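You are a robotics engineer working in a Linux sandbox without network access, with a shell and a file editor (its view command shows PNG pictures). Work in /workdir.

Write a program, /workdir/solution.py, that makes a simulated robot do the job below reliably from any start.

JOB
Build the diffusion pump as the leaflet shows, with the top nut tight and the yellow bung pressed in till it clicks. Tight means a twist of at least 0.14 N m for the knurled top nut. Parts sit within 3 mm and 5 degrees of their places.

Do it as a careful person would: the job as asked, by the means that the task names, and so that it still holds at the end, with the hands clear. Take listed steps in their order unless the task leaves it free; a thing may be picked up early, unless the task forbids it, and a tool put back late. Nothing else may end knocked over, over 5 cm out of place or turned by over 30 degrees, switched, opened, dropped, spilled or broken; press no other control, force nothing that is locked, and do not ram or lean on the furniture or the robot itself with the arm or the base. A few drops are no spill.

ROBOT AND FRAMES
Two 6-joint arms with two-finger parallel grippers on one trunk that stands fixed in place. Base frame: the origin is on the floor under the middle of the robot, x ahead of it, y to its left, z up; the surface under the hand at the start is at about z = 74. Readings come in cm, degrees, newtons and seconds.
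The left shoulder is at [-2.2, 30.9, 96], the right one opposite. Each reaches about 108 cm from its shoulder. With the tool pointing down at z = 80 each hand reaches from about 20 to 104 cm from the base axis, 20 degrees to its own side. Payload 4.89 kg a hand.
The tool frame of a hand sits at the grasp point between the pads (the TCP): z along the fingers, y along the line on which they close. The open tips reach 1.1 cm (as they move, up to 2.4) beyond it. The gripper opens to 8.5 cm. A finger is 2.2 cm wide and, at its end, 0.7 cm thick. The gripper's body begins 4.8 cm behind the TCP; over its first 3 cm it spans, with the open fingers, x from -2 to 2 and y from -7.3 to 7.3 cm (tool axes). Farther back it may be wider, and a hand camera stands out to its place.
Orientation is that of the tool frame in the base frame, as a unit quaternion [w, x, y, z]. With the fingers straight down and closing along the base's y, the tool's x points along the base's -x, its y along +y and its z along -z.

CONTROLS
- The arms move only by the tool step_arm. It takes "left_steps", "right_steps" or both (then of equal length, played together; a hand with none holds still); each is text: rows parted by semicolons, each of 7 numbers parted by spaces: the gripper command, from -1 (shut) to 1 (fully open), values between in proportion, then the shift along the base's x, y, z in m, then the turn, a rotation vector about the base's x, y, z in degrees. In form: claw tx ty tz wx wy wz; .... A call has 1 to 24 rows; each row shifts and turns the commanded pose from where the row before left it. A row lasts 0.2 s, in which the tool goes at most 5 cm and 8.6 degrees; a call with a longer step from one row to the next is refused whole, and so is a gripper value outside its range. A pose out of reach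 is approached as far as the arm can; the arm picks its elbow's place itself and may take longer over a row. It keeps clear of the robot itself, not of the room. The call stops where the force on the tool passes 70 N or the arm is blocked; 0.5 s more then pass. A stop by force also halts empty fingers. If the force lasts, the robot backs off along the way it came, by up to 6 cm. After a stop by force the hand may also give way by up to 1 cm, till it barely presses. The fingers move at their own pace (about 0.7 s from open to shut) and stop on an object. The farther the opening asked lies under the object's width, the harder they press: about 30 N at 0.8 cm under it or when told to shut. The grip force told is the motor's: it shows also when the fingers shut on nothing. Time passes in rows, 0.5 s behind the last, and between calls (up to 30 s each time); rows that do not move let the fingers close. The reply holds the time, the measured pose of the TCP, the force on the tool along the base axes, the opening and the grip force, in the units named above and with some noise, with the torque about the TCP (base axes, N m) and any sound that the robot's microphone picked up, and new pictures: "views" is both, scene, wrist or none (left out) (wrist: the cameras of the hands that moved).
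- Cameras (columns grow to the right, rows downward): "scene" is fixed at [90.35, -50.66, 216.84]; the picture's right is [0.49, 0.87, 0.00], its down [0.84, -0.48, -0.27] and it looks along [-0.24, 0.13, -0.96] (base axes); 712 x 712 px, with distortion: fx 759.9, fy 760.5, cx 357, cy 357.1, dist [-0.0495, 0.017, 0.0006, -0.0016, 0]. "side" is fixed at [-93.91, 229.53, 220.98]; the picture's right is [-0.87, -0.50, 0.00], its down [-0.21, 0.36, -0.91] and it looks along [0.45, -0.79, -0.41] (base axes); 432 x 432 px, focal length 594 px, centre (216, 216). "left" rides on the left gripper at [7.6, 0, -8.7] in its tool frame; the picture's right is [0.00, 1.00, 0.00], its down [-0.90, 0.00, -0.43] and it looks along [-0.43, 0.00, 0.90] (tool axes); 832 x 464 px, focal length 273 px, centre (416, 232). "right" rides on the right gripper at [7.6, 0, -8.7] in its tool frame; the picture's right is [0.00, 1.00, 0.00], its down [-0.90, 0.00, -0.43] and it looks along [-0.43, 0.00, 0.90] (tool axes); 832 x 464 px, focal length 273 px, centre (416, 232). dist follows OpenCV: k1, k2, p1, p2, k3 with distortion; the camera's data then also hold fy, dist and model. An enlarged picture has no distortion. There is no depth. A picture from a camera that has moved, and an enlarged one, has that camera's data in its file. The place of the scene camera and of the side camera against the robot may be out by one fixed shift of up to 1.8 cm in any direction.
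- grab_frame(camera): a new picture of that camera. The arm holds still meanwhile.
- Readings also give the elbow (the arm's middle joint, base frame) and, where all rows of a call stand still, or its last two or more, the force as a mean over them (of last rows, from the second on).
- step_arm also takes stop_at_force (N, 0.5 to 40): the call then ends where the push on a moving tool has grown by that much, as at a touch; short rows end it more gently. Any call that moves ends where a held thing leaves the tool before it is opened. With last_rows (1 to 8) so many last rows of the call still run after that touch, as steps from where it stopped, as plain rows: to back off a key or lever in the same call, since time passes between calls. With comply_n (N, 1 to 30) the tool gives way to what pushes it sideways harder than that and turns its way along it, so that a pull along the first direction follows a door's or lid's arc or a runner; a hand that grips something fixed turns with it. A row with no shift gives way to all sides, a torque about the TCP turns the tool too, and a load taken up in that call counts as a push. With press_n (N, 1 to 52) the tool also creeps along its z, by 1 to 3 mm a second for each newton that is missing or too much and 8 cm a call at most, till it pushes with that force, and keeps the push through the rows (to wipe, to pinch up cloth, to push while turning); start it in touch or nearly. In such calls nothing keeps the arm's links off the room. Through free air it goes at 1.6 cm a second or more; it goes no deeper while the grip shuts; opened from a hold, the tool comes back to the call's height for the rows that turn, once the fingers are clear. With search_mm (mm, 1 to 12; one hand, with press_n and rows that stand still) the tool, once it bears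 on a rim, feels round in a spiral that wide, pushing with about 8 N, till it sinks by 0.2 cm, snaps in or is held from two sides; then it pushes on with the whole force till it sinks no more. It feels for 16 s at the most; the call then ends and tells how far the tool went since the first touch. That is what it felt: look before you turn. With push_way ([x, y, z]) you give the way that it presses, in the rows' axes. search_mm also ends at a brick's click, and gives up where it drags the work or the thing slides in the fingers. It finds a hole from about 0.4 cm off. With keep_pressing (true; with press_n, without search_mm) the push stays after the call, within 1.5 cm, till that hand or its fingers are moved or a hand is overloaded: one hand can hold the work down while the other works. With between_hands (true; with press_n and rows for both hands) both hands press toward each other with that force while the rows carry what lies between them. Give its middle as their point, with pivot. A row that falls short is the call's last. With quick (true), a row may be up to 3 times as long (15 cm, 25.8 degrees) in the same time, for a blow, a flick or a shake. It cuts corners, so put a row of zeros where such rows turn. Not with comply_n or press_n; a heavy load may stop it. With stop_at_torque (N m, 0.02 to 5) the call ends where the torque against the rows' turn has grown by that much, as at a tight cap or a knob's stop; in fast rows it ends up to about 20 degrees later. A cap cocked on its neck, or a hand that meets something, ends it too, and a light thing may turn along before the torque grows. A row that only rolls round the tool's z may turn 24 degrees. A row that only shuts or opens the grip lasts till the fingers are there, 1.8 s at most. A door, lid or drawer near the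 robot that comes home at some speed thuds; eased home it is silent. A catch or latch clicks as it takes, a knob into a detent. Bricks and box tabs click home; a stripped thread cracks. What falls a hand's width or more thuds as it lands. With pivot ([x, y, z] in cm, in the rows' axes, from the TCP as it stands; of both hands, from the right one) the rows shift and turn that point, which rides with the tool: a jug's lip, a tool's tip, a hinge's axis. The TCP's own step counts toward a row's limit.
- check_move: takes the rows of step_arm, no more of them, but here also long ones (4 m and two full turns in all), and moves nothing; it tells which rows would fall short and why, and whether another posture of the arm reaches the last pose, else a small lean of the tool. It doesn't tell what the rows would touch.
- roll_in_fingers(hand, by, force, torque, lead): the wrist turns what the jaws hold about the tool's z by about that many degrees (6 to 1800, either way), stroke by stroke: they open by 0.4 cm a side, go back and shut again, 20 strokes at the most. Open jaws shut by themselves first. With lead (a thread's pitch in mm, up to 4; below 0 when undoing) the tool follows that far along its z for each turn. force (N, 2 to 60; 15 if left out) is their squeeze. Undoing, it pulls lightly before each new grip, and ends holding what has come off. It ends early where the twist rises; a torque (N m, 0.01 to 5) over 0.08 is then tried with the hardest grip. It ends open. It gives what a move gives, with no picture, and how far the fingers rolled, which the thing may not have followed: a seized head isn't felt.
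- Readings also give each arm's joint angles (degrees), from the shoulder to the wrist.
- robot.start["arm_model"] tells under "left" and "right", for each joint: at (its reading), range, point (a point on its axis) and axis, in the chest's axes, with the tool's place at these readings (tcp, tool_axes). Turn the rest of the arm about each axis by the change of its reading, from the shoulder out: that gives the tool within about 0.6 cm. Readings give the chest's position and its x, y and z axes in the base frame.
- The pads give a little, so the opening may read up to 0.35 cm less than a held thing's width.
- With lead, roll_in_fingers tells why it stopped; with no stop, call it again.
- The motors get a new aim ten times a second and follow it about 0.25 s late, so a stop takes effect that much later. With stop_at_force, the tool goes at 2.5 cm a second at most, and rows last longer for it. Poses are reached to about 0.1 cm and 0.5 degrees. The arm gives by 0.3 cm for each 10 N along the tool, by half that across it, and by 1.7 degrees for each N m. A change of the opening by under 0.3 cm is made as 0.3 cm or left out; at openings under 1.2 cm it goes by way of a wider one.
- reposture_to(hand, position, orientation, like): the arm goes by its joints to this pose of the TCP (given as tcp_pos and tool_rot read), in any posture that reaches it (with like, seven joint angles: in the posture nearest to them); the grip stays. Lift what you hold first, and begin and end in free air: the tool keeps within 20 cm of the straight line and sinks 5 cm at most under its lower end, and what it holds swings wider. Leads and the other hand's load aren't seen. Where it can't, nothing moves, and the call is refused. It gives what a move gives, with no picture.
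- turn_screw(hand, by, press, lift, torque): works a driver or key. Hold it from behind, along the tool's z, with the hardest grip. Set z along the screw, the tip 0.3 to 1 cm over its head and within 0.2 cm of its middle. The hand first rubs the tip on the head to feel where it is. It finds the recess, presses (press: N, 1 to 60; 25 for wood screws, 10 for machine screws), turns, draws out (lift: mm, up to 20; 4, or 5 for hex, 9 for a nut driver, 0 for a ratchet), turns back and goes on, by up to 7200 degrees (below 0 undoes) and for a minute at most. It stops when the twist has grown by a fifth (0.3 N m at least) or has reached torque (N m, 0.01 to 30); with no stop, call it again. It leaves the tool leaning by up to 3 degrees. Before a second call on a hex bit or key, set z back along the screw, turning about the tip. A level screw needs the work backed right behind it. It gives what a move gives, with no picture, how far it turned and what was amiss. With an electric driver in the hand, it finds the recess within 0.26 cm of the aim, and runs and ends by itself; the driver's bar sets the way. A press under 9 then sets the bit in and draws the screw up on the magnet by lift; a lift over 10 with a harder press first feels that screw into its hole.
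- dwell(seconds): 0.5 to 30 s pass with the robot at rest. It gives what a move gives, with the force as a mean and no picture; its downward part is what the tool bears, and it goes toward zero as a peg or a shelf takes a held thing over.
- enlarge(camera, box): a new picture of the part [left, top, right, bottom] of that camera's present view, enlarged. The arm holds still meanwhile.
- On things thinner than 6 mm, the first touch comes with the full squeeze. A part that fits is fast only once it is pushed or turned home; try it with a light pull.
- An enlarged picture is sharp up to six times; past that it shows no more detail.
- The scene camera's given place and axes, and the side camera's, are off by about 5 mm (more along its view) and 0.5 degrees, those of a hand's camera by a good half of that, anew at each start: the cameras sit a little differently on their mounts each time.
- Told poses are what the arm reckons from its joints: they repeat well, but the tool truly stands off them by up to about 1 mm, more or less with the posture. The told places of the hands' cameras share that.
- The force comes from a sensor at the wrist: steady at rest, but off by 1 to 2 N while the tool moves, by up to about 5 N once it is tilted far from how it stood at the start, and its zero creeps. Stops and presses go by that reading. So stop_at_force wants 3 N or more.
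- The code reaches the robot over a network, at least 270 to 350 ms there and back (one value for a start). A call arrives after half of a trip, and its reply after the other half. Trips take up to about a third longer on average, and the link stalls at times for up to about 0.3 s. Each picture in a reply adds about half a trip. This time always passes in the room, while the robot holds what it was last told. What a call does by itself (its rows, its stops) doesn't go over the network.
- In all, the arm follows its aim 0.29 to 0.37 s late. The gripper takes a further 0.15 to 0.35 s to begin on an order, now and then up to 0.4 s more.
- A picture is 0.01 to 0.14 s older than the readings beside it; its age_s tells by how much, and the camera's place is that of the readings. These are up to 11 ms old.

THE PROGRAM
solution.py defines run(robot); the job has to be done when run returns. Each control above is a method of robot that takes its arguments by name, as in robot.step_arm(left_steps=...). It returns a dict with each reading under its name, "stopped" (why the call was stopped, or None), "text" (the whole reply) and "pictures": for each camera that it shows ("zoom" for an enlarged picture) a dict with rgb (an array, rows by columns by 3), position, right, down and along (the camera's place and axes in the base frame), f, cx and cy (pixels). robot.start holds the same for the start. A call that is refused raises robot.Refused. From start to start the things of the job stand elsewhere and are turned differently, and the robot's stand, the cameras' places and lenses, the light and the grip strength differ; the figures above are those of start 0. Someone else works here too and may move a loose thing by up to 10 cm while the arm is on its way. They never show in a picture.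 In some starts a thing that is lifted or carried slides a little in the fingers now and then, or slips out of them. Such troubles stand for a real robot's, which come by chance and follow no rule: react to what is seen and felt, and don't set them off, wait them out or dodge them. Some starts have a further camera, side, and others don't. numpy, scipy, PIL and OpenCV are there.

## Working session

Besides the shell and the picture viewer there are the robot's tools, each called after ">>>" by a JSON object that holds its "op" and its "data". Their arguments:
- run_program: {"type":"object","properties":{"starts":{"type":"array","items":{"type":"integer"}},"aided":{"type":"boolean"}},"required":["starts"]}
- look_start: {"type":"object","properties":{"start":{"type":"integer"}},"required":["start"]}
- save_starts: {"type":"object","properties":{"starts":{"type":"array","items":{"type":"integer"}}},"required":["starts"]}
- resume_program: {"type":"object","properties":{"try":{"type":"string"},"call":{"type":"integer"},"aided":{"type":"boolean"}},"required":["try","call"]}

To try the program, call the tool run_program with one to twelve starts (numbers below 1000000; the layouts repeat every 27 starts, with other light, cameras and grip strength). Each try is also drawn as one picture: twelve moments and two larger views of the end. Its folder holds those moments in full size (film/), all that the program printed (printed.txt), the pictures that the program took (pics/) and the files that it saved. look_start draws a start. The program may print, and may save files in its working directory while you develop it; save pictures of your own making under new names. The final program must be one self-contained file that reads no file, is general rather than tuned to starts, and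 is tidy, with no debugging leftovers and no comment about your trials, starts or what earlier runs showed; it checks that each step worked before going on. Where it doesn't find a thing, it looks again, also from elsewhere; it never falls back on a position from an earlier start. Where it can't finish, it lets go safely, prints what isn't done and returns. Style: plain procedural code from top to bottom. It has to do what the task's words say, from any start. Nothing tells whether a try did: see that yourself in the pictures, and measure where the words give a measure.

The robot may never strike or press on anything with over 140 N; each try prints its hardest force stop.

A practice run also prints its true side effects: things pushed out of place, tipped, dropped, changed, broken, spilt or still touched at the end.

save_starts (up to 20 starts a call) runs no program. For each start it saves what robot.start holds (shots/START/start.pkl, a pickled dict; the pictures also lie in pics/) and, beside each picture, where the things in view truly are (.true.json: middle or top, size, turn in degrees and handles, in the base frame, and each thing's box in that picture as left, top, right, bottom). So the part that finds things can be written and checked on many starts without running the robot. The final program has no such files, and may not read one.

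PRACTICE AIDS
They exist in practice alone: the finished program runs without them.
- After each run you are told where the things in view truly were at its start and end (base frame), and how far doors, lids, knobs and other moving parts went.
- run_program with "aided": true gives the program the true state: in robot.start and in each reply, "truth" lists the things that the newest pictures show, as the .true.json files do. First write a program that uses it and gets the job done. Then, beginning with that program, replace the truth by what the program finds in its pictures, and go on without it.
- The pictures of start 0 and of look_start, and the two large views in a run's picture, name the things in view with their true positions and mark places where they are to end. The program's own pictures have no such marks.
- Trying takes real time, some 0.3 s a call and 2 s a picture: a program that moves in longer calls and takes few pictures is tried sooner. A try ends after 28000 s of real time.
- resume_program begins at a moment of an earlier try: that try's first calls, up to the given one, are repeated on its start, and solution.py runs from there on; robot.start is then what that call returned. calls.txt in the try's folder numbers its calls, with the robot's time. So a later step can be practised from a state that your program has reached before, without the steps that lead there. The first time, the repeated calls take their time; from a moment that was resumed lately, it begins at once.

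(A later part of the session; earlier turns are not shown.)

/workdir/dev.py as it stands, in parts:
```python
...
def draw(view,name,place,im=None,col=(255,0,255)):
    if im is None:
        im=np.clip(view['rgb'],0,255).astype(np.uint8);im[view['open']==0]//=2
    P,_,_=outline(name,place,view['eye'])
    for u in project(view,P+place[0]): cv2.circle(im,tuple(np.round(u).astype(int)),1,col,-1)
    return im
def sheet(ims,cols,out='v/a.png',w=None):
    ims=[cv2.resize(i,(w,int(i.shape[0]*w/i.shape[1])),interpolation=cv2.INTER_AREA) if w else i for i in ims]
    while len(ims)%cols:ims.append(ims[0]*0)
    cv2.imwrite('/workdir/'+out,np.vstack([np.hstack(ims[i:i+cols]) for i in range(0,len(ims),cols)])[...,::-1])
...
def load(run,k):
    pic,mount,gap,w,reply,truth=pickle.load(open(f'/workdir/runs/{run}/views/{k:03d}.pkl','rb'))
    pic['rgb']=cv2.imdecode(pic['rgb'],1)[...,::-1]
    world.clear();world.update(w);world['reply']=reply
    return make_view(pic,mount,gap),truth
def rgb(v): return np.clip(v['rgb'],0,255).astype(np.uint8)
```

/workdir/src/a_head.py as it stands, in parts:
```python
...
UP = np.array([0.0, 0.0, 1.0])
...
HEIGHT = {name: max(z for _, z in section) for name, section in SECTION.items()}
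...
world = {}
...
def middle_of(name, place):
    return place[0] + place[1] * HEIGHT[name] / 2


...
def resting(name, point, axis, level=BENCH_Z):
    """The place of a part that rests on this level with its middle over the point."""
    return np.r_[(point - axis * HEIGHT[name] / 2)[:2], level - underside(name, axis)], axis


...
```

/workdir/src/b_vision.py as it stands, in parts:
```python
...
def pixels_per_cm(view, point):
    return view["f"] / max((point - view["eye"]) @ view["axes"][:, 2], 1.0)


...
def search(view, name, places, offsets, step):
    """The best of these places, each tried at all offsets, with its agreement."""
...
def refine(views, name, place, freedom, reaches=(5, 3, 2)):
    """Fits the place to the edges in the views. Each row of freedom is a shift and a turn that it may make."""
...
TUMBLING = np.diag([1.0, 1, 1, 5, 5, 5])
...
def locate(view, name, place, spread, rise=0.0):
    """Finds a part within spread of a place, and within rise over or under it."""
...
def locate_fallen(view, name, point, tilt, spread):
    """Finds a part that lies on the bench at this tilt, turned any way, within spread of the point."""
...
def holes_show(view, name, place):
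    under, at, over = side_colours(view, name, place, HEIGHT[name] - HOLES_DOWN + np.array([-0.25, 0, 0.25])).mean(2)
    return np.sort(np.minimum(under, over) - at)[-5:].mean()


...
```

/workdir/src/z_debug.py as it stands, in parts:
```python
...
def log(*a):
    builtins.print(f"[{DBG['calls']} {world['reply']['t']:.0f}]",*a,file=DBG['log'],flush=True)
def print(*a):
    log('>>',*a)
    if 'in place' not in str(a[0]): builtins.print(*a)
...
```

>>> {"op": "run_program", "data": {"starts": [0,3,8,13], "aided": true}}

```text
start 0: the program ran to its end; ended at 907 s after 353 calls; force stops 0; side effects: dp large skirt was dropped, not set down; dp large chimney was dropped, not set down; dp splash was dropped, not set down; picture: runs/014_start0/film.png
truly, at the start (base frame, cm): splash plate middle [41.5, -14.3, 74.4], turned -28.0 degrees; large chimney middle [53.2, -31.1, 75.2], turned -137.0 degrees; large jet skirt middle [84.9, -68.6, 74.7], turned -70.0 degrees; medium chimney middle [60.9, -17.4, 75.1], turned 132.0 degrees; medium jet skirt middle [77.8, -60.0, 74.7], turned -1.0 degrees; small chimney middle [51.7, -17.4, 75.0], turned 76.0 degrees; small jet skirt middle [70.5, -41.7, 74.7], turned -50.0 degrees; copper cold cap middle [76.6, -36.6, 74.8], turned -46.0 degrees; pump barrel middle [69.3, -3.8, 80.2], turned -135.0 degrees; knurled top nut middle [57.9, -38.4, 74.6], turned 116.0 degrees; inlet bung middle [60.0, -52.5, 75.2], turned -130.0 degrees; cap middle [6.7, -64.5, 92.7], turned -171.0 degrees; lab bottle middle [6.7, -64.5, 86.6], turned -171.0 degrees
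truly, at the end (base frame, cm): splash plate middle [66.6, -30.9, 77.8], turned -75.0 degrees; large chimney middle [66.6, -31.0, 79.5], turned 5.0 degrees; large jet skirt middle [101.1, -50.2, 74.9], turned -167.0 degrees; medium chimney middle [60.9, -17.4, 75.1], turned 132.0 degrees; medium jet skirt middle [77.8, -60.0, 74.7], turned -1.0 degrees; small chimney middle [51.7, -17.4, 75.0], turned 76.0 degrees; small jet skirt middle [70.5, -41.7, 74.7], turned -50.0 degrees; copper cold cap middle [76.6, -36.6, 74.8], turned -46.0 degrees; pump barrel middle [69.3, -3.8, 80.2], turned -135.0 degrees; knurled top nut middle [57.9, -38.4, 74.6], turned 116.0 degrees; inlet bung middle [60.0, -52.5, 75.2], turned -130.0 degrees
splash plate: the fingers shut to 0.0 cm, which is not its width
splash plate: let go by the harness
large chimney: let go by the harness
large skirt: let go by the harness
Stopped: the large skirt could not be fitted. Not done: large skirt, medium chimney, medium skirt, small chimney, small skirt, top nut, cold cap, barrel, bung.
built 2 t 907.0 views 140 real 452

start 3: the program ran to its end; ended at 2098 s after 884 calls; force stops 0; side effects: dp large chimney was dropped, not set down; dp large skirt was dropped, not set down; dp cold cap was dropped, not set down; dp medium skirt was dropped, not set down; dp splash was dropped, not set down; dp barrel was dropped, not set down; picture: runs/014_start3/film.png
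truly, at the start (base frame, cm): splash plate middle [76.6, 8.9, 74.4], turned -168.0 degrees; large chimney middle [80.1, -13.9, 75.2], turned -26.0 degrees; large jet skirt middle [85.2, -35.9, 74.7], turned 144.0 degrees; medium chimney middle [66.9, -19.5, 75.1], turned -105.0 degrees; medium jet skirt middle [72.6, -59.0, 74.7], turned -168.0 degrees; small chimney middle [69.4, -7.2, 75.0], turned 28.0 degrees; small jet skirt middle [71.6, -66.5, 74.7], turned 177.0 degrees; copper cold cap middle [86.8, -69.8, 74.8], turned -90.0 degrees; pump barrel middle [65.2, -39.9, 80.2], turned 121.0 degrees; knurled top nut middle [86.4, -43.3, 74.6], turned -19.0 degrees; inlet bung middle [63.3, -55.5, 75.2], turned -96.0 degrees; cap middle [16.7, -64.5, 92.7], turned -171.0 degrees; lab bottle middle [16.7, -64.5, 86.6], turned -171.0 degrees
truly, at the end (base frame, cm): splash plate middle [76.6, -31.0, 77.8], turned -86.0 degrees; large chimney middle [76.6, -31.0, 79.5], turned -59.0 degrees; large jet skirt middle [76.6, -31.0, 80.5], turned -121.0 degrees; medium chimney middle [76.6, -31.0, 82.4], turned 130.0 degrees; medium jet skirt middle [76.6, -31.0, 83.3], turned 16.0 degrees; small chimney middle [76.6, -31.0, 85.1], turned 92.0 degrees; small jet skirt middle [76.6, -31.0, 85.9], turned -152.0 degrees; copper cold cap middle [76.5, -31.0, 87.5], turned 121.0 degrees; pump barrel middle [76.6, -30.9, 83.6], turned -32.0 degrees; knurled top nut middle [76.6, -31.0, 87.3], turned 79.0 degrees; inlet bung middle [76.6, -30.9, 90.3], turned 58.0 degrees; cap middle [16.7, -64.5, 92.7], turned -171.0 degrees
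splash plate: let go by the harness
large chimney: let go by the harness
large skirt: let go by the harness
medium chimney: let go by the harness
medium skirt: let go by the harness
small chimney: let go by the harness
small skirt: the small skirt slipped out of the fingers
small skirt: the small skirt slipped out of the fingers
small skirt: let go by the harness
small skirt: the small skirt slipped out of the fingers
top nut: let go by the harness
cold cap: let go by the harness
cold cap: the cold cap slipped out of the fingers
barrel: let go by the harness
bung: let go by the harness
built 11 t 2097.9 views 187 real 897

start 8: the program ran to its end; ended at 811 s after 325 calls; force stops 0; side effects: dp large skirt on the floor; dp splash was dropped, not set down; dp large chimney was dropped, not set down; dp large skirt was dropped, not set down; picture: runs/014_start8/film.png
truly, at the start (base frame, cm): splash plate middle [89.0, 6.2, 74.4], turned -78.0 degrees; large chimney middle [67.1, 1.1, 75.2], turned -54.0 degrees; large jet skirt middle [75.5, -42.9, 74.7], turned -13.0 degrees; medium chimney middle [80.5, -5.2, 75.1], turned -98.0 degrees; medium jet skirt middle [74.9, -70.8, 74.7], turned -25.0 degrees; small chimney middle [93.7, -19.0, 75.0], turned 47.0 degrees; small jet skirt middle [75.5, -17.9, 74.7], turned 111.0 degrees; copper cold cap middle [89.3, -52.0, 74.8], turned 77.0 degrees; pump barrel middle [82.8, -16.8, 80.2], turned -179.0 degrees; knurled top nut middle [104.2, -56.4, 74.6], turned 32.0 degrees; inlet bung middle [93.9, -69.2, 75.2], turned -81.0 degrees; cap middle [26.7, -64.5, 92.7], turned -171.0 degrees; lab bottle middle [26.7, -64.5, 86.6], turned -171.0 degrees
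truly, at the end (base frame, cm): splash plate middle [86.6, -31.0, 77.8], turned -68.0 degrees; large chimney middle [86.7, -31.0, 79.5], turned 40.0 degrees; large jet skirt middle [65.2, -85.8, 0.7], turned -117.0 degrees; medium chimney middle [80.5, -5.2, 75.1], turned -98.0 degrees; medium jet skirt middle [74.9, -70.8, 74.7], turned -25.0 degrees; small chimney middle [93.7, -19.0, 75.0], turned 47.0 degrees; small jet skirt middle [78.4, -11.4, 74.7], turned 117.0 degrees; copper cold cap middle [89.3, -52.0, 74.8], turned 77.0 degrees; pump barrel middle [82.8, -16.8, 80.2], turned -179.0 degrees; knurled top nut middle [104.2, -56.4, 74.6], turned 32.0 degrees; inlet bung middle [93.9, -69.2, 75.2], turned -81.0 degrees; cap middle [26.7, -64.5, 92.7], turned -171.0 degrees; lab bottle middle [26.7, -64.5, 86.6], turned -171.0 degrees
splash plate: let go by the harness
large chimney: let go by the harness
large skirt: let go by the harness
Stopped: the large skirt could not be fitted. Not done: large skirt, medium chimney, medium skirt, small chimney, small skirt, top nut, cold cap, barrel, bung.
built 2 t 811.0 views 126 real 420

start 13: the program ran to its end; ended at 877 s after 390 calls; force stops 0; side effects: dp splash was dropped, not set down; dp large skirt was dropped, not set down; dp large chimney was dropped, not set down; picture: runs/014_start13/film.png
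truly, at the start (base frame, cm): splash plate middle [75.3, -19.7, 74.4], turned -171.0 degrees; large chimney middle [83.2, -36.8, 75.2], turned 28.0 degrees; large jet skirt middle [52.2, -35.6, 74.7], turned 31.0 degrees; medium chimney middle [91.5, -3.0, 75.1], turned 124.0 degrees; medium jet skirt middle [59.5, -26.6, 74.7], turned -5.0 degrees; small chimney middle [77.2, -27.4, 75.0], turned 0.0 degrees; small jet skirt middle [72.6, -47.6, 74.7], turned -4.0 degrees; copper cold cap middle [68.6, -74.9, 74.8], turned -136.0 degrees; pump barrel middle [57.6, -18.1, 80.2], turned -121.0 degrees; knurled top nut middle [76.4, -55.6, 74.6], turned -124.0 degrees; inlet bung middle [51.5, -57.5, 75.2], turned -119.0 degrees; cap middle [11.7, -69.5, 92.7], turned -171.0 degrees
truly, at the end (base frame, cm): splash plate middle [71.7, -36.0, 77.8], turned -13.0 degrees; large chimney middle [71.6, -36.0, 79.5], turned -66.0 degrees; large jet skirt middle [71.6, -36.0, 80.5], turned 69.0 degrees; medium chimney middle [78.4, -2.3, 75.2], turned 98.0 degrees; medium jet skirt middle [59.6, -26.6, 74.7], turned -6.0 degrees; small chimney middle [77.2, -27.4, 75.0], turned 0.0 degrees; small jet skirt middle [72.6, -47.6, 74.7], turned -4.0 degrees; copper cold cap middle [68.6, -74.9, 74.8], turned -136.0 degrees; pump barrel middle [57.6, -18.1, 80.2], turned -121.0 degrees; knurled top nut middle [76.4, -55.6, 74.6], turned -124.0 degrees; inlet bung middle [51.5, -57.5, 75.2], turned -119.0 degrees
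splash plate: let go by the harness
large chimney: let go by the harness
large skirt: the large skirt slipped out of the fingers
large skirt: let go by the harness
medium chimney: let go by the harness
medium chimney: it is not where it was
medium chimney: it is not where it was
medium chimney: it is not where it was
medium chimney: it is not where it was
medium chimney: it is not where it was
medium chimney: it is not where it was
medium chimney: it is not where it was
medium chimney: it is not where it was
medium chimney: it is not where it was
medium chimney: it is not where it was
medium chimney: it is not where it was
medium chimney: it is not where it was
medium chimney: it is not where it was
medium chimney: it is not where it was
Stopped: the medium chimney could not be fitted. Not done: medium chimney, medium skirt, small chimney, small skirt, top nut, cold cap, barrel, bung.
built 3 t 876.7 views 138 real 371
```

```bash
cd /workdir; for s in 0 3 8 13; do echo == $s; grep -E '>>|truth moved' runs/014_start$s/log.txt | grep -v "in place\|let go by" | cut -c1-230 | head -48; done
```

```text
== 0
[51 97] >> splash plate: the fingers shut to 0.0 cm, which is not its width
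[68 127] >> DROP splash plate [ 41.58 -21.32  88.83 -43.18 -37.85] TRUE [39.0, -18.5, 74.4] 0
[105 206] >> DROP large chimney [ 56.84 -31.05  94.5   29.93  49.96] TRUE [54.6, -34.5, 75.7] 90
[130 267] >> set down right [ 49.46 -25.71  83.54 -44.9   45.02]
[168 346] >> DROP large skirt [ 80.22 -59.2   89.17 -47.51  57.01] TRUE [101.1, -50.2, 74.9] 169
[195 412] >> perch large skirt [ 66.54 -30.96  74.  ] 9.0 [63, 64, 65, 66] 0.0 None TRUE [101.1, -50.2, 74.9] 169 v66 large skirt:0.52 large skirt:0.44 large skirt:0.44
[225 504] >> perch large skirt [ 66.54 -30.96  74.  ] 9.0 [77, 78, 79, 80] 0.0 None TRUE [101.1, -50.2, 74.9] 169 v80 large skirt:0.52 large skirt:0.52 large skirt:0.51
[234 546] >> perch large skirt [ 31.25 -58.26  75.2 ] 3.0 [81, 82, 83, 84] 0.0 None TRUE [101.1, -50.2, 74.9] 169 v84 large skirt:0.1 large skirt:0.08 large skirt:0.07
[266 621] >> perch large skirt [ 66.54 -30.96  74.  ] 9.0 [98, 99, 100, 101] 0.0 None TRUE [101.1, -50.2, 74.9] 169 v101 large skirt:0.51 large skirt:0.43 large skirt:0.42
[275 666] >> perch large skirt [ 58.35 -59.48  75.2 ] 3.0 [102, 103, 104, 105] 0.0 None TRUE [101.1, -50.2, 74.9] 169 v105 large skirt:0.11 large skirt:0.11 large skirt:0.1
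[284 692] >> perch large skirt [ 48.06 -58.55  75.2 ] 3.0 [106, 107, 108, 109] 0.0 None TRUE [101.1, -50.2, 74.9] 169 v109 large skirt:0.09 large skirt:0.08 large skirt:0.07
[293 715] >> perch large skirt [ 34.41 -58.03  75.2 ] 3.0 [110, 111, 112, 113] 0.0 None TRUE [101.1, -50.2, 74.9] 169 v113 large skirt:0.26 large skirt:0.23 large skirt:0.11
[322 794] >> perch large skirt [ 66.54 -30.96  74.  ] 9.0 [125, 126, 127, 128] 0.0 None TRUE [101.1, -50.2, 74.9] 169 v128 large skirt:0.6 large skirt:0.43 large skirt:0.42
[331 840] >> perch large skirt [ 80.97 -40.38  75.2 ] 3.0 [129, 130, 131, 132] 0.3 (array([ 83.66, -43.46,  75.63]), array([ 0.66,  0.27, -0.7 ])) TRUE [101.1, -50.2, 74.9] 169 v132 large skirt:0.57 large skirt:0.48 large skirt:0.
[340 866] >> perch large skirt [ 44.54 -59.18  75.2 ] 3.0 [133, 134, 135, 136] 0.0 None TRUE [101.1, -50.2, 74.9] 169 v136 large skirt:0.09 large skirt:0.08 large skirt:0.07
[349 889] >> perch large skirt [ 29.52 -58.23  75.2 ] 3.0 [137, 138, 139, 140] 0.0 None TRUE [101.1, -50.2, 74.9] 169 v140 large skirt:0.21 large skirt:0.21 large skirt:0.15
[349 889] >> Stopped: the large skirt could not be fitted. Not done: large skirt, medium chimney, medium skirt, small chimney, small skirt, top nut, cold cap, barrel, bung.
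== 3
[41 72]    truth moved large chimney [80.1, -13.9, 75.2] [81.7, -13.0, 75.2] 0
[43 74] >> DROP splash plate [ 76.61 -16.84  91.23  21.21  45.61] TRUE [86.0, -18.0, 74.4] 180
[83 154] >> DROP large chimney [ 81.42 -14.04  94.5   20.37  46.29] TRUE [88.1, -12.9, 75.7] 90
[104 201] >> set down right [ 79.36 -15.45  86.43 104.95  -0.44]
[128 256] >> set down right [  76.56  -19.08   86.48 -104.79   -0.23]
[148 302] >> set down right [ 74.55 -11.7   84.   105.14 -45.  ]
[185 374] >> DROP large skirt [ 84.29 -35.32  94.5   36.69  38.46] TRUE [89.3, -27.5, 74.7] 180
[198 403] >> meet (array([52.55,  3.1 , 92.  ]), np.float64(40.0))
[212 444] >> handed left ('large skirt', array([-0.07, -0.  ,  2.23]), array([ 0.,  0., -1.]))
[221 470] >> set down left [ 76.46 -12.96  85.22  45.03   0.11]
[258 549] >> DROP medium chimney [ 73.86 -27.65  92.42 -49.79 -52.31] TRUE [58.7, -34.5, 75.2] 90
[279 601] >> set down right [ 66.6  -20.39  83.54  74.94 -45.33]
[317 681] >> set down right [ 81.84 -47.31  85.33 -29.94 -15.02]
[329 702]    truth moved cold cap [86.8, -69.8, 74.8] [86.0, -71.1, 74.8] 0
[331 705] >> DROP medium skirt [ 77.47 -35.54  94.5    2.43  36.95] TRUE [90.3, -71.6, 74.7] 180
[345 733] >> meet (array([52.55,  3.1 , 92.  ]), np.float64(40.0))
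[360 781] >> handed left ('medium skirt', array([-0.08, -0.  ,  2.43]), array([ 0.01,  0.  , -1.  ]))
[369 806] >> set down left [ 73.35 -16.03  85.49  45.18  -0.51]
[406 884] >> DROP small chimney [ 73.7  -21.22  91.61 -29.57 -44.1 ] TRUE [77.5, -23.5, 74.9] 90
[426 928] >> set down right [ 76.43 -19.25  85.86  75.21  -0.16]
[444 970] >> set down right [ 75.7  -11.08  83.38  75.25 -45.01]
[475 1036] >> small skirt: the small skirt slipped out of the fingers
[496 1078] >> set down right [ 77.93 -48.28  85.42 -60.   -14.97]
[507 1100] >> small skirt: the small skirt slipped out of the fingers
[525 1131] >> DROP small skirt [ 78.73 -44.23  94.5    3.41  52.33] TRUE [76.7, -44.6, 74.7] 180
[539 1160] >> meet (array([52.55,  3.1 , 92.  ]), np.float64(40.0))
[555 1206] >> handed left ('small skirt', array([-0.04,  0.  ,  2.52]), array([ 0., -0., -1.]))
[560 1221] >> small skirt: the small skirt slipped out of the fingers
[601 1301] >> DROP top nut [ 84.3  -40.57  89.28  -8.2   46.61] TRUE [87.6, -42.6, 74.6] 0
[643 1537] >> DROP cold cap [ 81.44 -51.53  91.62 -26.93  54.31] TRUE [78.8, -50.3, 74.8] 180
[657 1566] >> meet (array([52.55,  3.1 , 92.  ]), np.float64(40.0))
[672 1612] >> handed left ('cold cap', array([0.05, 0.  , 2.44]), array([-0.01,  0.  , -1.  ]))
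[675 1621] >> cold cap: the cold cap slipped out of the fingers
[689 1650] >> meet (array([52.55,  3.1 , 92.  ]), np.float64(40.0))
[702 1690] >> handed left ('cold cap', array([0.11, 0.  , 2.52]), array([-0.,  0., -1.]))
[711 1716] >> set down left [ 70.82 -18.57  85.44  44.92  -3.6 ]
[745 1786]    truth moved bung [63.3, -55.5, 75.2] [63.4, -56.0, 75.2] 0
[747 1788] >> DROP barrel [ 70.9  -35.39 103.5  -44.11  28.88] TRUE [64.6, -42.1, 77.3] 90
[769 1838] >> set down right [ 62.47 -34.12  94.46 -14.76  -8.24]
[809 1921] >> set down right [ 69.99 -41.53  86.35  30.06 -15.23]
[823 1947] >> DROP bung [ 72.47 -36.43  99.    40.26  52.27] TRUE [55.2, -41.3, 75.2] 180
[837 1976] >> meet (array([52.55,  3.1 , 92.  ]), np.float64(40.0))
[850 2018] >> handed left ('bung', array([0.03, 0.  , 3.44]), array([ 0.01, -0.  , -1.  ]))
[859 2043] >> set down left [ 73.5  -16.03  86.57  44.77  -0.53]
== 8
[50 92] >> set down right [ 87.83  -5.11  85.33 -60.    14.72]
[66 126] >> DROP splash plate [ 81.58 -26.76  99.15  52.42  37.66] TRUE [71.9, -23.5, 74.4] 0
[76 142]    truth moved small skirt [75.5, -17.9, 74.7] [78.4, -11.4, 74.7] 0
[106 207] >> DROP large chimney [ 68.82  -2.02  94.5  -47.96 -37.5 ] TRUE [48.1, 8.2, 75.7] 90
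[143 289] >> set down right [ 68.48 -19.84  84.04 135.08 -44.35]
[179 365] >> DROP large skirt [ 80.94 -36.92  94.5  -50.86 -44.81] TRUE [65.2, -85.8, 0.7] 0
[204 424] >> perch large skirt [ 86.55 -31.    74.  ] 9.0 [65, 66, 67, 68] 0.0 None TRUE [65.2, -85.8, 0.7] 0 v68 large skirt:0.47 large skirt:0.47 large skirt:0.45
[235 510] >> perch large skirt [ 86.55 -31.    74.  ] 9.0 [82, 83, 84, 85] 0.0 None TRUE [65.2, -85.8, 0.7] 0 v85 large skirt:0.49 large skirt:0.44 large skirt:0.43
[244 554] >> perch large skirt [ 74.73 -58.87  75.2 ] 3.0 [86, 87, 88, 89] 0.0 None TRUE [65.2, -85.8, 0.7] 0 v89 large skirt:0.12 large skirt:0.11 large skirt:0.07
[253 580] >> perch large skirt [ 63.21 -58.46  75.2 ] 3.0 [90, 91, 92, 93] 0.0 None TRUE [65.2, -85.8, 0.7] 0 v93 large skirt:0.05 large skirt:0.05 large skirt:0.05
[262 606] >> perch large skirt [ 48.6  -57.72  75.2 ] 3.0 [94, 95, 96, 97] 0.0 None TRUE [65.2, -85.8, 0.7] 0 v97 large skirt:0.55 large skirt:0.28 large skirt:0.19
[287 667] >> perch large skirt [ 86.55 -31.    74.  ] 9.0 [106, 107, 108, 109] 0.0 None TRUE [65.2, -85.8, 0.7] 0 v109 large skirt:0.48 large skirt:0.45 large skirt:0.44
[314 755] >> perch large skirt [ 86.55 -31.    74.  ] 9.0 [119, 120, 121, 122] 0.0 None TRUE [65.2, -85.8, 0.7] 0 v122 large skirt:0.52 large skirt:0.5 large skirt:0.45
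[323 801] >> perch large skirt [ 52.02 -10.92  75.2 ] 3.0 [123, 124, 125, 126] 0.0 None TRUE [65.2, -85.8, 0.7] 0 v126 large skirt:0.07 large skirt:0.07 large skirt:0.07
[323 801] >> Stopped: the large skirt could not be fitted. Not done: large skirt, medium chimney, medium skirt, small chimney, small skirt, top nut, cold cap, barrel, bung.
== 13
[59 104] >> DROP splash plate [ 73.83 -26.62  94.5   37.97 -38.01] TRUE [63.4, -30.4, 74.4] 180
[100 184] >> DROP large chimney [ 80.89 -36.63  94.5   23.13  39.45] TRUE [83.4, -30.0, 75.2] 0
[135 258] >> large skirt: the large skirt slipped out of the fingers
[152 289] >> DROP large skirt [ 63.67 -36.05  91.82 -47.13 -37.46] TRUE [50.9, -25.1, 74.7] 180
[181 349] >> meet (array([47.53,  1.19, 92.  ]), np.float64(30.0))
[196 394] >> handed left ('large skirt', array([-0.09,  0.  ,  2.27]), array([ 0., -0., -1.]))
[206 425] >> set down left [  68.31  -20.13   85.2  -134.72   -0.72]
[247 517] >> set down right [ 69.02 -24.36  85.92  14.95  15.18]
[263 545] >> DROP medium chimney [ 71.79 -28.1   91.43 -49.83  47.57] TRUE [78.4, -2.3, 75.2] 90
[271 563] >> medium chimney: it is not where it was
[280 587] >> medium chimney: it is not where it was
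[289 610] >> medium chimney: it is not where it was
[298 634] >> medium chimney: it is not where it was
[307 657] >> medium chimney: it is not where it was
[316 680] >> medium chimney: it is not where it was
[325 704] >> medium chimney: it is not where it was
[334 728] >> medium chimney: it is not where it was
[343 751] >> medium chimney: it is not where it was
[352 775] >> medium chimney: it is not where it was
[361 798] >> medium chimney: it is not where it was
[370 822] >> medium chimney: it is not where it was
[379 846] >> medium chimney: it is not where it was
[388 869] >> medium chimney: it is not where it was
[388 869] >> Stopped: the medium chimney could not be fitted. Not done: medium chimney, medium skirt, small chimney, small skirt, top nut, cold cap, barrel, bung.
```

```bash
cd /workdir; sed -n '/DROP medium chimney/,$p' runs/014_start13/log.txt | head -16 | cut -c1-260; cat > t19.py <<'EOF'
from dev import *
import re
L=open('runs/014_start13/log.txt').read().split('DROP medium chimney')[1]
ids=[int(x) for x in re.findall(r'recognise.*? v(\d+)',L)][:4]
ims=[]
for k in [ids[0],ids[1]-1,ids[1],ids[2]]:
    v,t=load('014_start13',k);ims.append(draw(v,'medium chimney',world['loose']['medium chimney']) if 'medium chimney' in world['loose'] else rgb(v))
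sheet(ims,2,w=700)
EOF
python3 t19.py
```

```text
[263 545] >> DROP medium chimney [ 71.79 -28.1   91.43 -49.83  47.57] TRUE [78.4, -2.3, 75.2] 90
[263 545] >> medium chimney: let go by the harness
[264 551] look [ 71.81 -28.17 105.96  -0.11  -0.  ] True
[266 551]   recognise right [78.85 -1.76 75.2 ] medium chimney v84 medium chimney:0.78 cold cap:0.27 medium chimney:0.21 [78.45 -2.2  75.3 ] [-0.99 -0.14  0.  ] TRUE [78.4, -2.3, 75.2] 90
[266 551] grip medium chimney (np.float64(173.31195030659566), 'left', array([76.64, -2.46, 76.63,  8.12, 45.  ]), np.float64(5.0))
[266 551] grip medium chimney (np.float64(173.31195030659566), 'left', array([76.64, -2.46, 76.63,  8.12, 45.  ]), np.float64(5.0))
[271 563]   recognise left [78.45 -2.2  75.3 ] None v86 medium chimney:0.38 top nut:0.17 small chimney:0.16
[271 563] >> medium chimney: it is not where it was
[273 574] look [ 78.37  -2.19 106.04   0.34   0.11] True
[275 574]   recognise right [78.65 -2.25 75.2 ] medium chimney v88 medium chimney:0.81 medium chimney:0.22 top nut:0.19 [78.46 -2.24 75.3 ] [-0.99 -0.14 -0.  ] TRUE [78.4, -2.3, 75.2] 90
[275 574] grip medium chimney (np.float64(173.27717337774357), 'left', array([76.65, -2.49, 76.63,  7.77, 45.  ]), np.float64(5.0))
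[275 574] grip medium chimney (np.float64(173.27717337774357), 'left', array([76.65, -2.49, 76.63,  7.77, 45.  ]), np.float64(5.0))
[280 587]   recognise left [78.46 -2.24 75.3 ] None v90 medium chimney:0.38 top nut:0.2 small chimney:0.17
[280 587] >> medium chimney: it is not where it was
[282 598] look [ 78.38  -2.25 106.02  -0.11   0.  ] True
[284 598]   recognise right [78.74 -2.2  75.2 ] medium chimney v92 medium chimney:0.81 medium chimney:0.24 cold cap:0.21 [78.47 -2.25 75.3 ] [-0.99 -0.14  0.  ] TRUE [78.4, -2.3, 75.2] 90
```

View /workdir/v/a.png

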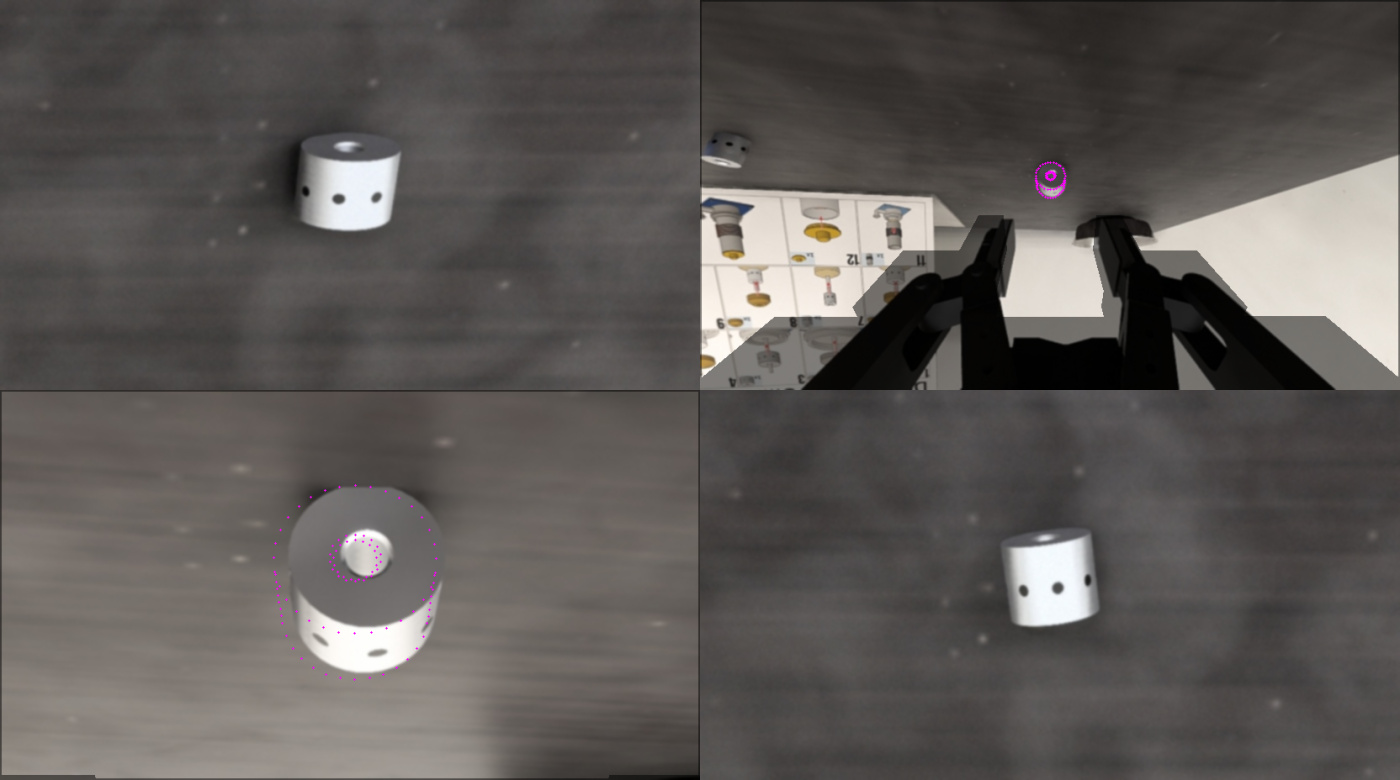

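```bash
cd /workdir; cat > t19.py <<'EOF'
from dev import *
n='medium chimney';ims=[]
for k in (86,90):
    v,t=load('014_start13',k);pl=world['loose'][n];c=np.array(t[n]['centre']);print(t[n],v['eye'],v['f'],pixels_per_cm(v,c))
    sc,p=locate_fallen(v,n,middle_of(n,pl),90,2.0);print(sc,middle_of(n,p)-c,p[1]);im=draw(v,n,p)
    for fr in (TUMBLING[[0,1,2,5]],TUMBLING):
        sc,q=refine([v],n,p,fr,(9,6,4,3,2));print(sc,middle_of(n,q)-c,q[1])
    ims.append(draw(v,n,q,im,(0,255,0)))
    e=rgb(v);e[v['edges']]=[255,0,0];ims.append(e)
sheet(ims[:2],2)
EOF
python3 t19.py
```

```text
{'name': 'medium chimney', 'centre': [78.4, -2.3, 75.2], 'size': [2.6, 2.5, 2.2], 'yaw': 98.0, 'tilt': 90, 'foot_top_z': [73.5, 77.0]} [59.08 -4.99 83.74] 1502.9 70.74087141984069
0.3938726049805105 [-0.14   0.209  0.1  ] [0.995 0.095 0.   ]
0.7749713914921299 [ 0.576  0.36  -0.229] [0.992 0.126 0.   ]
0.7700202698519767 [ 0.591  0.362 -0.233] [0.992 0.126 0.004]
{'name': 'medium chimney', 'centre': [78.4, -2.3, 75.2], 'size': [2.6, 2.5, 2.2], 'yaw': 98.0, 'tilt': 90, 'foot_top_z': [73.5, 77.0]} [58.99 -4.86 83.64] 1506.7 70.83446164492786
0.4044191494290625 [-0.144  0.232  0.1  ] [ 0.995  0.098 -0.   ]
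0.7326164141264733 [ 0.584  0.374 -0.217] [ 0.992  0.125 -0.   ]
0.7392044731250736 [ 0.591  0.375 -0.219] [0.992 0.126 0.004]
```

View /workdir/v/a.png

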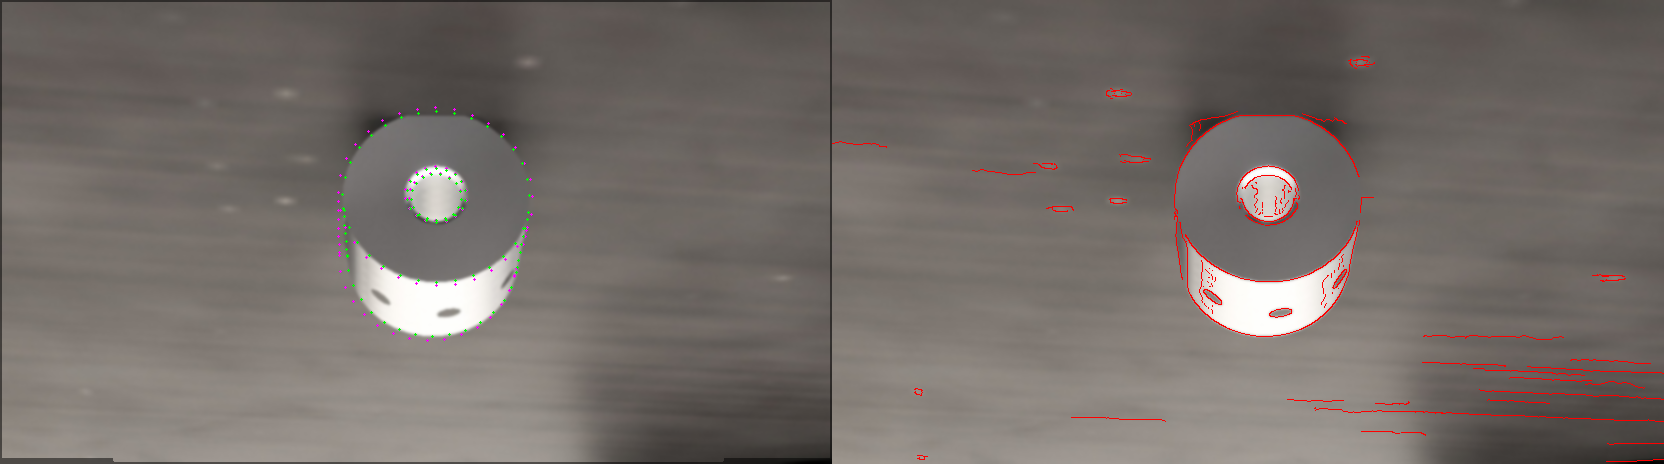

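```bash
cd /workdir; sed -n '/DROP large chimney/,/DROP large skirt/p' runs/014_start3/log.txt | grep -v "look \[" | uniq | cut -c1-250 | head -36;  sed -n '/DROP small chimney/,/small chimney: in place/p' runs/014_start3/log.txt | grep  "grip\|shut\|set down" | uniq | cut -c1-250
```

```text
[83 154] >> DROP large chimney [ 81.42 -14.04  94.5   20.37  46.29] TRUE [88.1, -12.9, 75.7] 90
[83 154] >> large chimney: let go by the harness
[86 159]   recognise right [ 88.74 -12.86  75.2 ] large chimney v33 large chimney:0.76 top nut:0.27 cold cap:0.26 [ 88.01 -12.89  75.8 ] [ 0.95 -0.3   0.  ] TRUE [88.1, -12.9, 75.7] 90
[86 159] grip large chimney (np.float64(201.7312020216299), 'right', array([ 88.49, -13.04,  77.41, -17.31,   0.  ]), np.float64(6.0))
[90 165]   recognise right [ 88.01 -12.89  75.8 ] large chimney v35 large chimney:0.79 cold cap:0.22 large skirt:0.18 [ 88.01 -12.85  75.8 ] [ 0.96 -0.3   0.  ] TRUE [88.1, -12.9, 75.7] 90
[94 177]   shut right large chimney [ 88.5  -12.93  77.41 -17.25  -0.11] 3.59 (array([1.69, 0.  , 1.59]), array([-1., -0., -0.]))
[99 188]   held large chimney [ 1.62 -0.02 -1.72] tilt 89.9 v36 large chimney:0.84 large chimney:0.84 large chimney:0.84 mid [ 79.58 -15.87  87.27] TRUE [79.6, -15.9, 87.2] 90 gap 3.59
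[102 194]     step_arm stopped in row 12 (right hand): FORCE [] [79.38, -15.44, 77.41] [0.7, 0.5, 0.8] [-0.08, 0.11, 0.0] 3.59
[104 201] >> set down right [ 79.36 -15.45  86.43 104.95  -0.44]
[104 201] grip large chimney (np.float64(90.00462611184301), 'right', array([ 79.04, -14.  ,  76.94, -75.05,  45.  ]), np.float64(6.0))
[109 212]   recognise right [ 79.55 -15.9   75.8 ] large chimney v38 large chimney:0.81 cold cap:0.16 small skirt:0.15 [ 79.45 -15.58  75.8 ] [ 0.26 -0.97  0.  ] TRUE [79.5, -15.9, 75.7] 90
[109 212] grip large chimney (np.float64(200.7315303035433), 'right', array([ 79.45, -15.58,  77.51,   7.32,   0.  ]), np.float64(4.8))
[113 219]   recognise right [ 68.89 -18.36  75.2 ] None v40 medium chimney:0.44 top nut:0.24 medium chimney:0.21
[114 219]   recognise right [ 79.45 -15.58  75.8 ] large chimney v41 large chimney:0.87 medium chimney:0.21 cold cap:0.21 [ 79.44 -15.81  75.8 ] [ 0.26 -0.97  0.  ] TRUE [79.5, -15.9, 75.7] 90
[118 232]   shut right large chimney [ 79.45 -15.81  77.5    7.34   0.21] 2.39 (array([0.01, 1.2 , 1.67]), array([-0., -1.,  0.]))
[123 243]   held large chimney [ 0.09  1.2  -1.64] tilt -88.6 v42 large chimney:0.46 large chimney:0.46 large chimney:0.46 mid [ 76.6  -18.87  87.38] TRUE [76.6, -19.0, 87.3] 90 gap 2.39
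[126 248]     step_arm stopped in row 12 (right hand): FORCE [] [76.56, -19.0, 77.5] [0.3, 0.1, 0.7] [-0.02, 0.05, 0.01] 2.39
[128 256] >> set down right [  76.56  -19.08   86.48 -104.79   -0.23]
[128 256] grip large chimney (np.float64(83.97927011539139), 'right', array([ 74.65, -18.4 ,  76.94, -14.79,  45.  ]), np.float64(6.0))
[132 262]   recognise right [ 76.55 -18.9   75.8 ] large chimney v44 large chimney:0.62 small skirt:0.19 small chimney:0.17 [ 76.2  -18.86  75.8 ] [-0.97  0.25  0.  ] TRUE [76.6, -19.0, 75.7] 90
[136 273]   shut right large chimney [ 74.29 -18.41  76.93 -14.32  44.92] 3.59 (array([-1.42,  0.  ,  3.04]), array([ 0.7 , -0.  , -0.71]))
[143 289]   held large chimney [-1.66 -0.02 -0.08] tilt -44.9 v45 large chimney:0.6 large chimney:0.89 large chimney:0.88 mid [ 74.92 -12.7   83.69] TRUE [74.9, -12.8, 83.6] 180 gap 3.59
[146 295]     step_arm stopped in row 10 (right hand): FORCE [] [76.25, -17.75, 77.6] [0.4, 2.0, 1.1] [-0.14, 0.09, -0.05] 3.59
[148 302] >> set down right [ 74.55 -11.7   84.   105.14 -45.  ]
[148 302] grip large chimney (np.float64(0.0), 'right', array([ 76.55, -18.9 ,  77.31,   0.  ,   0.  ]), np.float64(6.0))
[152 308]   recognise right [ 76.55 -18.9   75.2 ] large chimney v47 large chimney:0.84 medium chimney:0.32 small chimney:0.28 [ 76.58 -18.83  75.2 ] [0. 0. 1.] TRUE [76.6, -18.9, 75.2] 180
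[156 319]   shut right large chimney [ 76.54 -18.84  77.37  -0.     0.23] 3.59 (array([-0.03,  0.  ,  3.35]), array([-0., -0., -1.]))
[162 328]   held large chimney [-0.04  0.03  0.04] tilt 0.2 v48 large chimney:0.7 large chimney:0.77 large chimney:0.78 mid [ 76.62 -30.81  92.02] TRUE [76.6, -30.9, 92.0] 180 gap 3.59
[166 341]   lowered large chimney [ 76.57 -30.9   79.86] 80.15 [0.5, -0.6, -0.7]
[170 348]   seat large chimney 0.0 0.79 v49  TRUE [76.6, -31.0, 79.5] 180
[170 348] >> large chimney: in place
[170 348] grip large skirt (np.float64(0.0), 'right', array([ 85.29, -35.89,  76.31,   0.  ,   0.  ]), np.float64(7.1))
[174 352]   recognise right [98.21 -9.18 75.2 ] None v51 medium chimney:0.08 top nut:0.07 small skirt:0.05
[175 352]   recognise right [ 85.29 -35.89  74.75] large skirt v52 large skirt:0.87 small chimney:0.28 top nut:0.25 [ 85.21 -35.86  74.75] [0. 0. 1.] TRUE [85.2, -35.9, 74.7] 0
[179 365]   shut right large skirt [ 85.2  -35.85  76.38  -0.    -0.23] 4.68 (array([-0.01,  0.  ,  2.36]), array([ 0.,  0., -1.]))
[183 372]     step_arm None ['heard: thud'] [84.24, -35.33, 94.41] [1.1, 0.3, -0.1] [-0.06, 0.15, 0.01] 8.48
[409 890] grip small chimney (np.float64(275.7635252764481), 'right', array([ 77.78, -22.66,  76.81,  67.96, -30.  ]), np.float64(4.4))
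[417 909]   shut right small chimney [ 77.81 -22.63  76.76  67.46 -29.62] 1.99 (array([-0.18, -1.  ,  2.  ]), array([-0.,  1., -0.]))
[426 928] >> set down right [ 76.43 -19.25  85.86  75.21  -0.16]
[426 928] grip small chimney (np.float64(83.97928967260246), 'right', array([ 74.86, -18.45,  76.65, -14.79,  45.  ]), np.float64(4.2))
[434 945]   shut right small chimney [ 74.7  -18.6   76.68 -14.66  44.91] 1.81 (array([-0.64, -0.  ,  3.18]), array([ 0.71,  0.  , -0.71]))
[444 970] >> set down right [ 75.7  -11.08  83.38  75.25 -45.01]
[444 970] grip small chimney (np.float64(0.0), 'right', array([ 73.55, -18.9 ,  76.94,   0.  ,   0.  ]), np.float64(4.2))
[452 987]   shut right small chimney [ 73.6  -18.9   76.98  -0.     0.23] 1.81 (array([-0.01,  0.  ,  3.  ]), array([-0., -0., -1.]))
```

```bash
cd /workdir; cat > t20.py <<'EOF'
from dev import *
import re
R={}
for f in sorted(glob.glob('runs/01[0134]_*/log.txt')):
    run=f.split('/')[1]
    for l in open(f):
        m=re.search(r'recognise right.* (\w+ chimney) v(\d+) ',l)
        if m:
            n=m[1];v,t=load(run,int(m[2]))
            if n not in t or t[n]['tilt'] not in(0,180):continue
            c=np.array(t[n]['centre']);sc,pl=locate(v,n,resting(n,c,UP),.5)
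            fl=(pl[0]+HEIGHT[n]*UP,-UP);e=v['eye']-c
            R.setdefault(n,[]).append((round(float(pixels_per_cm(v,c))),round(float(np.degrees(np.arctan2(np.hypot(*e[:2]),e[2])))),t[n]['tilt'],round(float(holes_show(v,n,pl))),round(float(holes_show(v,n,fl))),run[:3]+run[9:]+'/'+m[2]))
for n in R:
    if n!='large chimney': print(n);print(' '.join(str(x[:5]).replace(' ','') if x[3]>x[4]+5 else str(x).replace(' ','') for x in sorted(R[n])))
EOF
python3 t20.py
```

```text
medium chimney
(33,48,0,59,1) (33,48,0,62,0) (36,33,0,32,0) (36,33,0,33,0) (37,26,0,36,1) (37,33,0,36,0) (37,46,0,74,1) (38,25,0,27,0) (40,22,0,22,1) (40,22,0,26,1) (41,33,0,45,1) (42,33,0,33,5) (42,33,0,42,-1) (42,34,0,38,0) (43,20,0,13,0) (43,20,0,14,-1) (44,4,0,12,9,'0112/17') (44,16,0,2,-2,'01130/18') (44,16,0,3,-2,'0103/18') (44,16,0,3,-1,'0143/18') (44,61,0,83,0) (46,11,0,1,-1,'0114/18') (48,21,0,9,-1) (50,16,0,4,-4) (50,16,0,5,-4) (70,20,0,37,0) (70,21,0,25,1) (70,21,0,29,1) (70,21,0,29,1) (70,21,0,30,1) (70,21,0,32,0) (70,21,0,34,0) (70,21,0,35,0) (70,21,0,37,0) (70,21,0,37,0) (70,21,0,41,0) (70,21,0,66,1) (70,22,0,25,1) (70,22,0,26,1) (70,22,0,33,0) (70,22,0,42,0) (70,22,0,42,1) (70,22,0,55,1) (71,21,0,34,0) (71,22,0,48,1) (71,36,0,55,1) (71,36,0,61,1)
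small chimney
(32,64,0,60,1) (35,36,0,49,-1) (35,36,0,50,1) (35,39,0,53,1) (36,28,0,36,1) (37,28,0,33,1) (38,23,0,30,0) (38,24,0,33,0) (39,43,0,75,1) (40,14,0,11,-1) (40,39,0,54,0) (42,17,0,22,-1) (43,19,0,15,-2) (43,31,0,36,0) (43,31,0,38,0) (43,31,0,46,0) (44,17,0,22,1) (44,36,0,47,1) (44,36,0,52,0) (45,11,0,-1,-3,'01110/19') (45,11,0,0,-3,'01310/21') (45,11,0,0,-2,'01010/20') (46,16,0,4,-4) (46,16,0,8,-3) (48,21,0,15,-2) (48,21,0,15,-2) (51,8,0,1,-2,'0114/50') (73,22,0,48,1) (73,37,0,49,0) (74,20,0,51,0) (74,22,0,41,1) (74,22,0,63,1) (74,23,0,38,0) (75,21,0,35,0) (75,21,0,38,1) (75,21,0,45,1) (75,21,0,49,0) (75,21,0,52,1) (75,22,0,31,1) (75,22,0,33,0) (75,22,0,36,0) (75,22,0,37,1) (76,21,0,32,0) (76,21,0,39,1) (76,21,0,72,1) (76,36,0,60,1) (77,22,0,41,1) (78,21,0,37,0) (80,8,0,0,-1,'0114/51')
```

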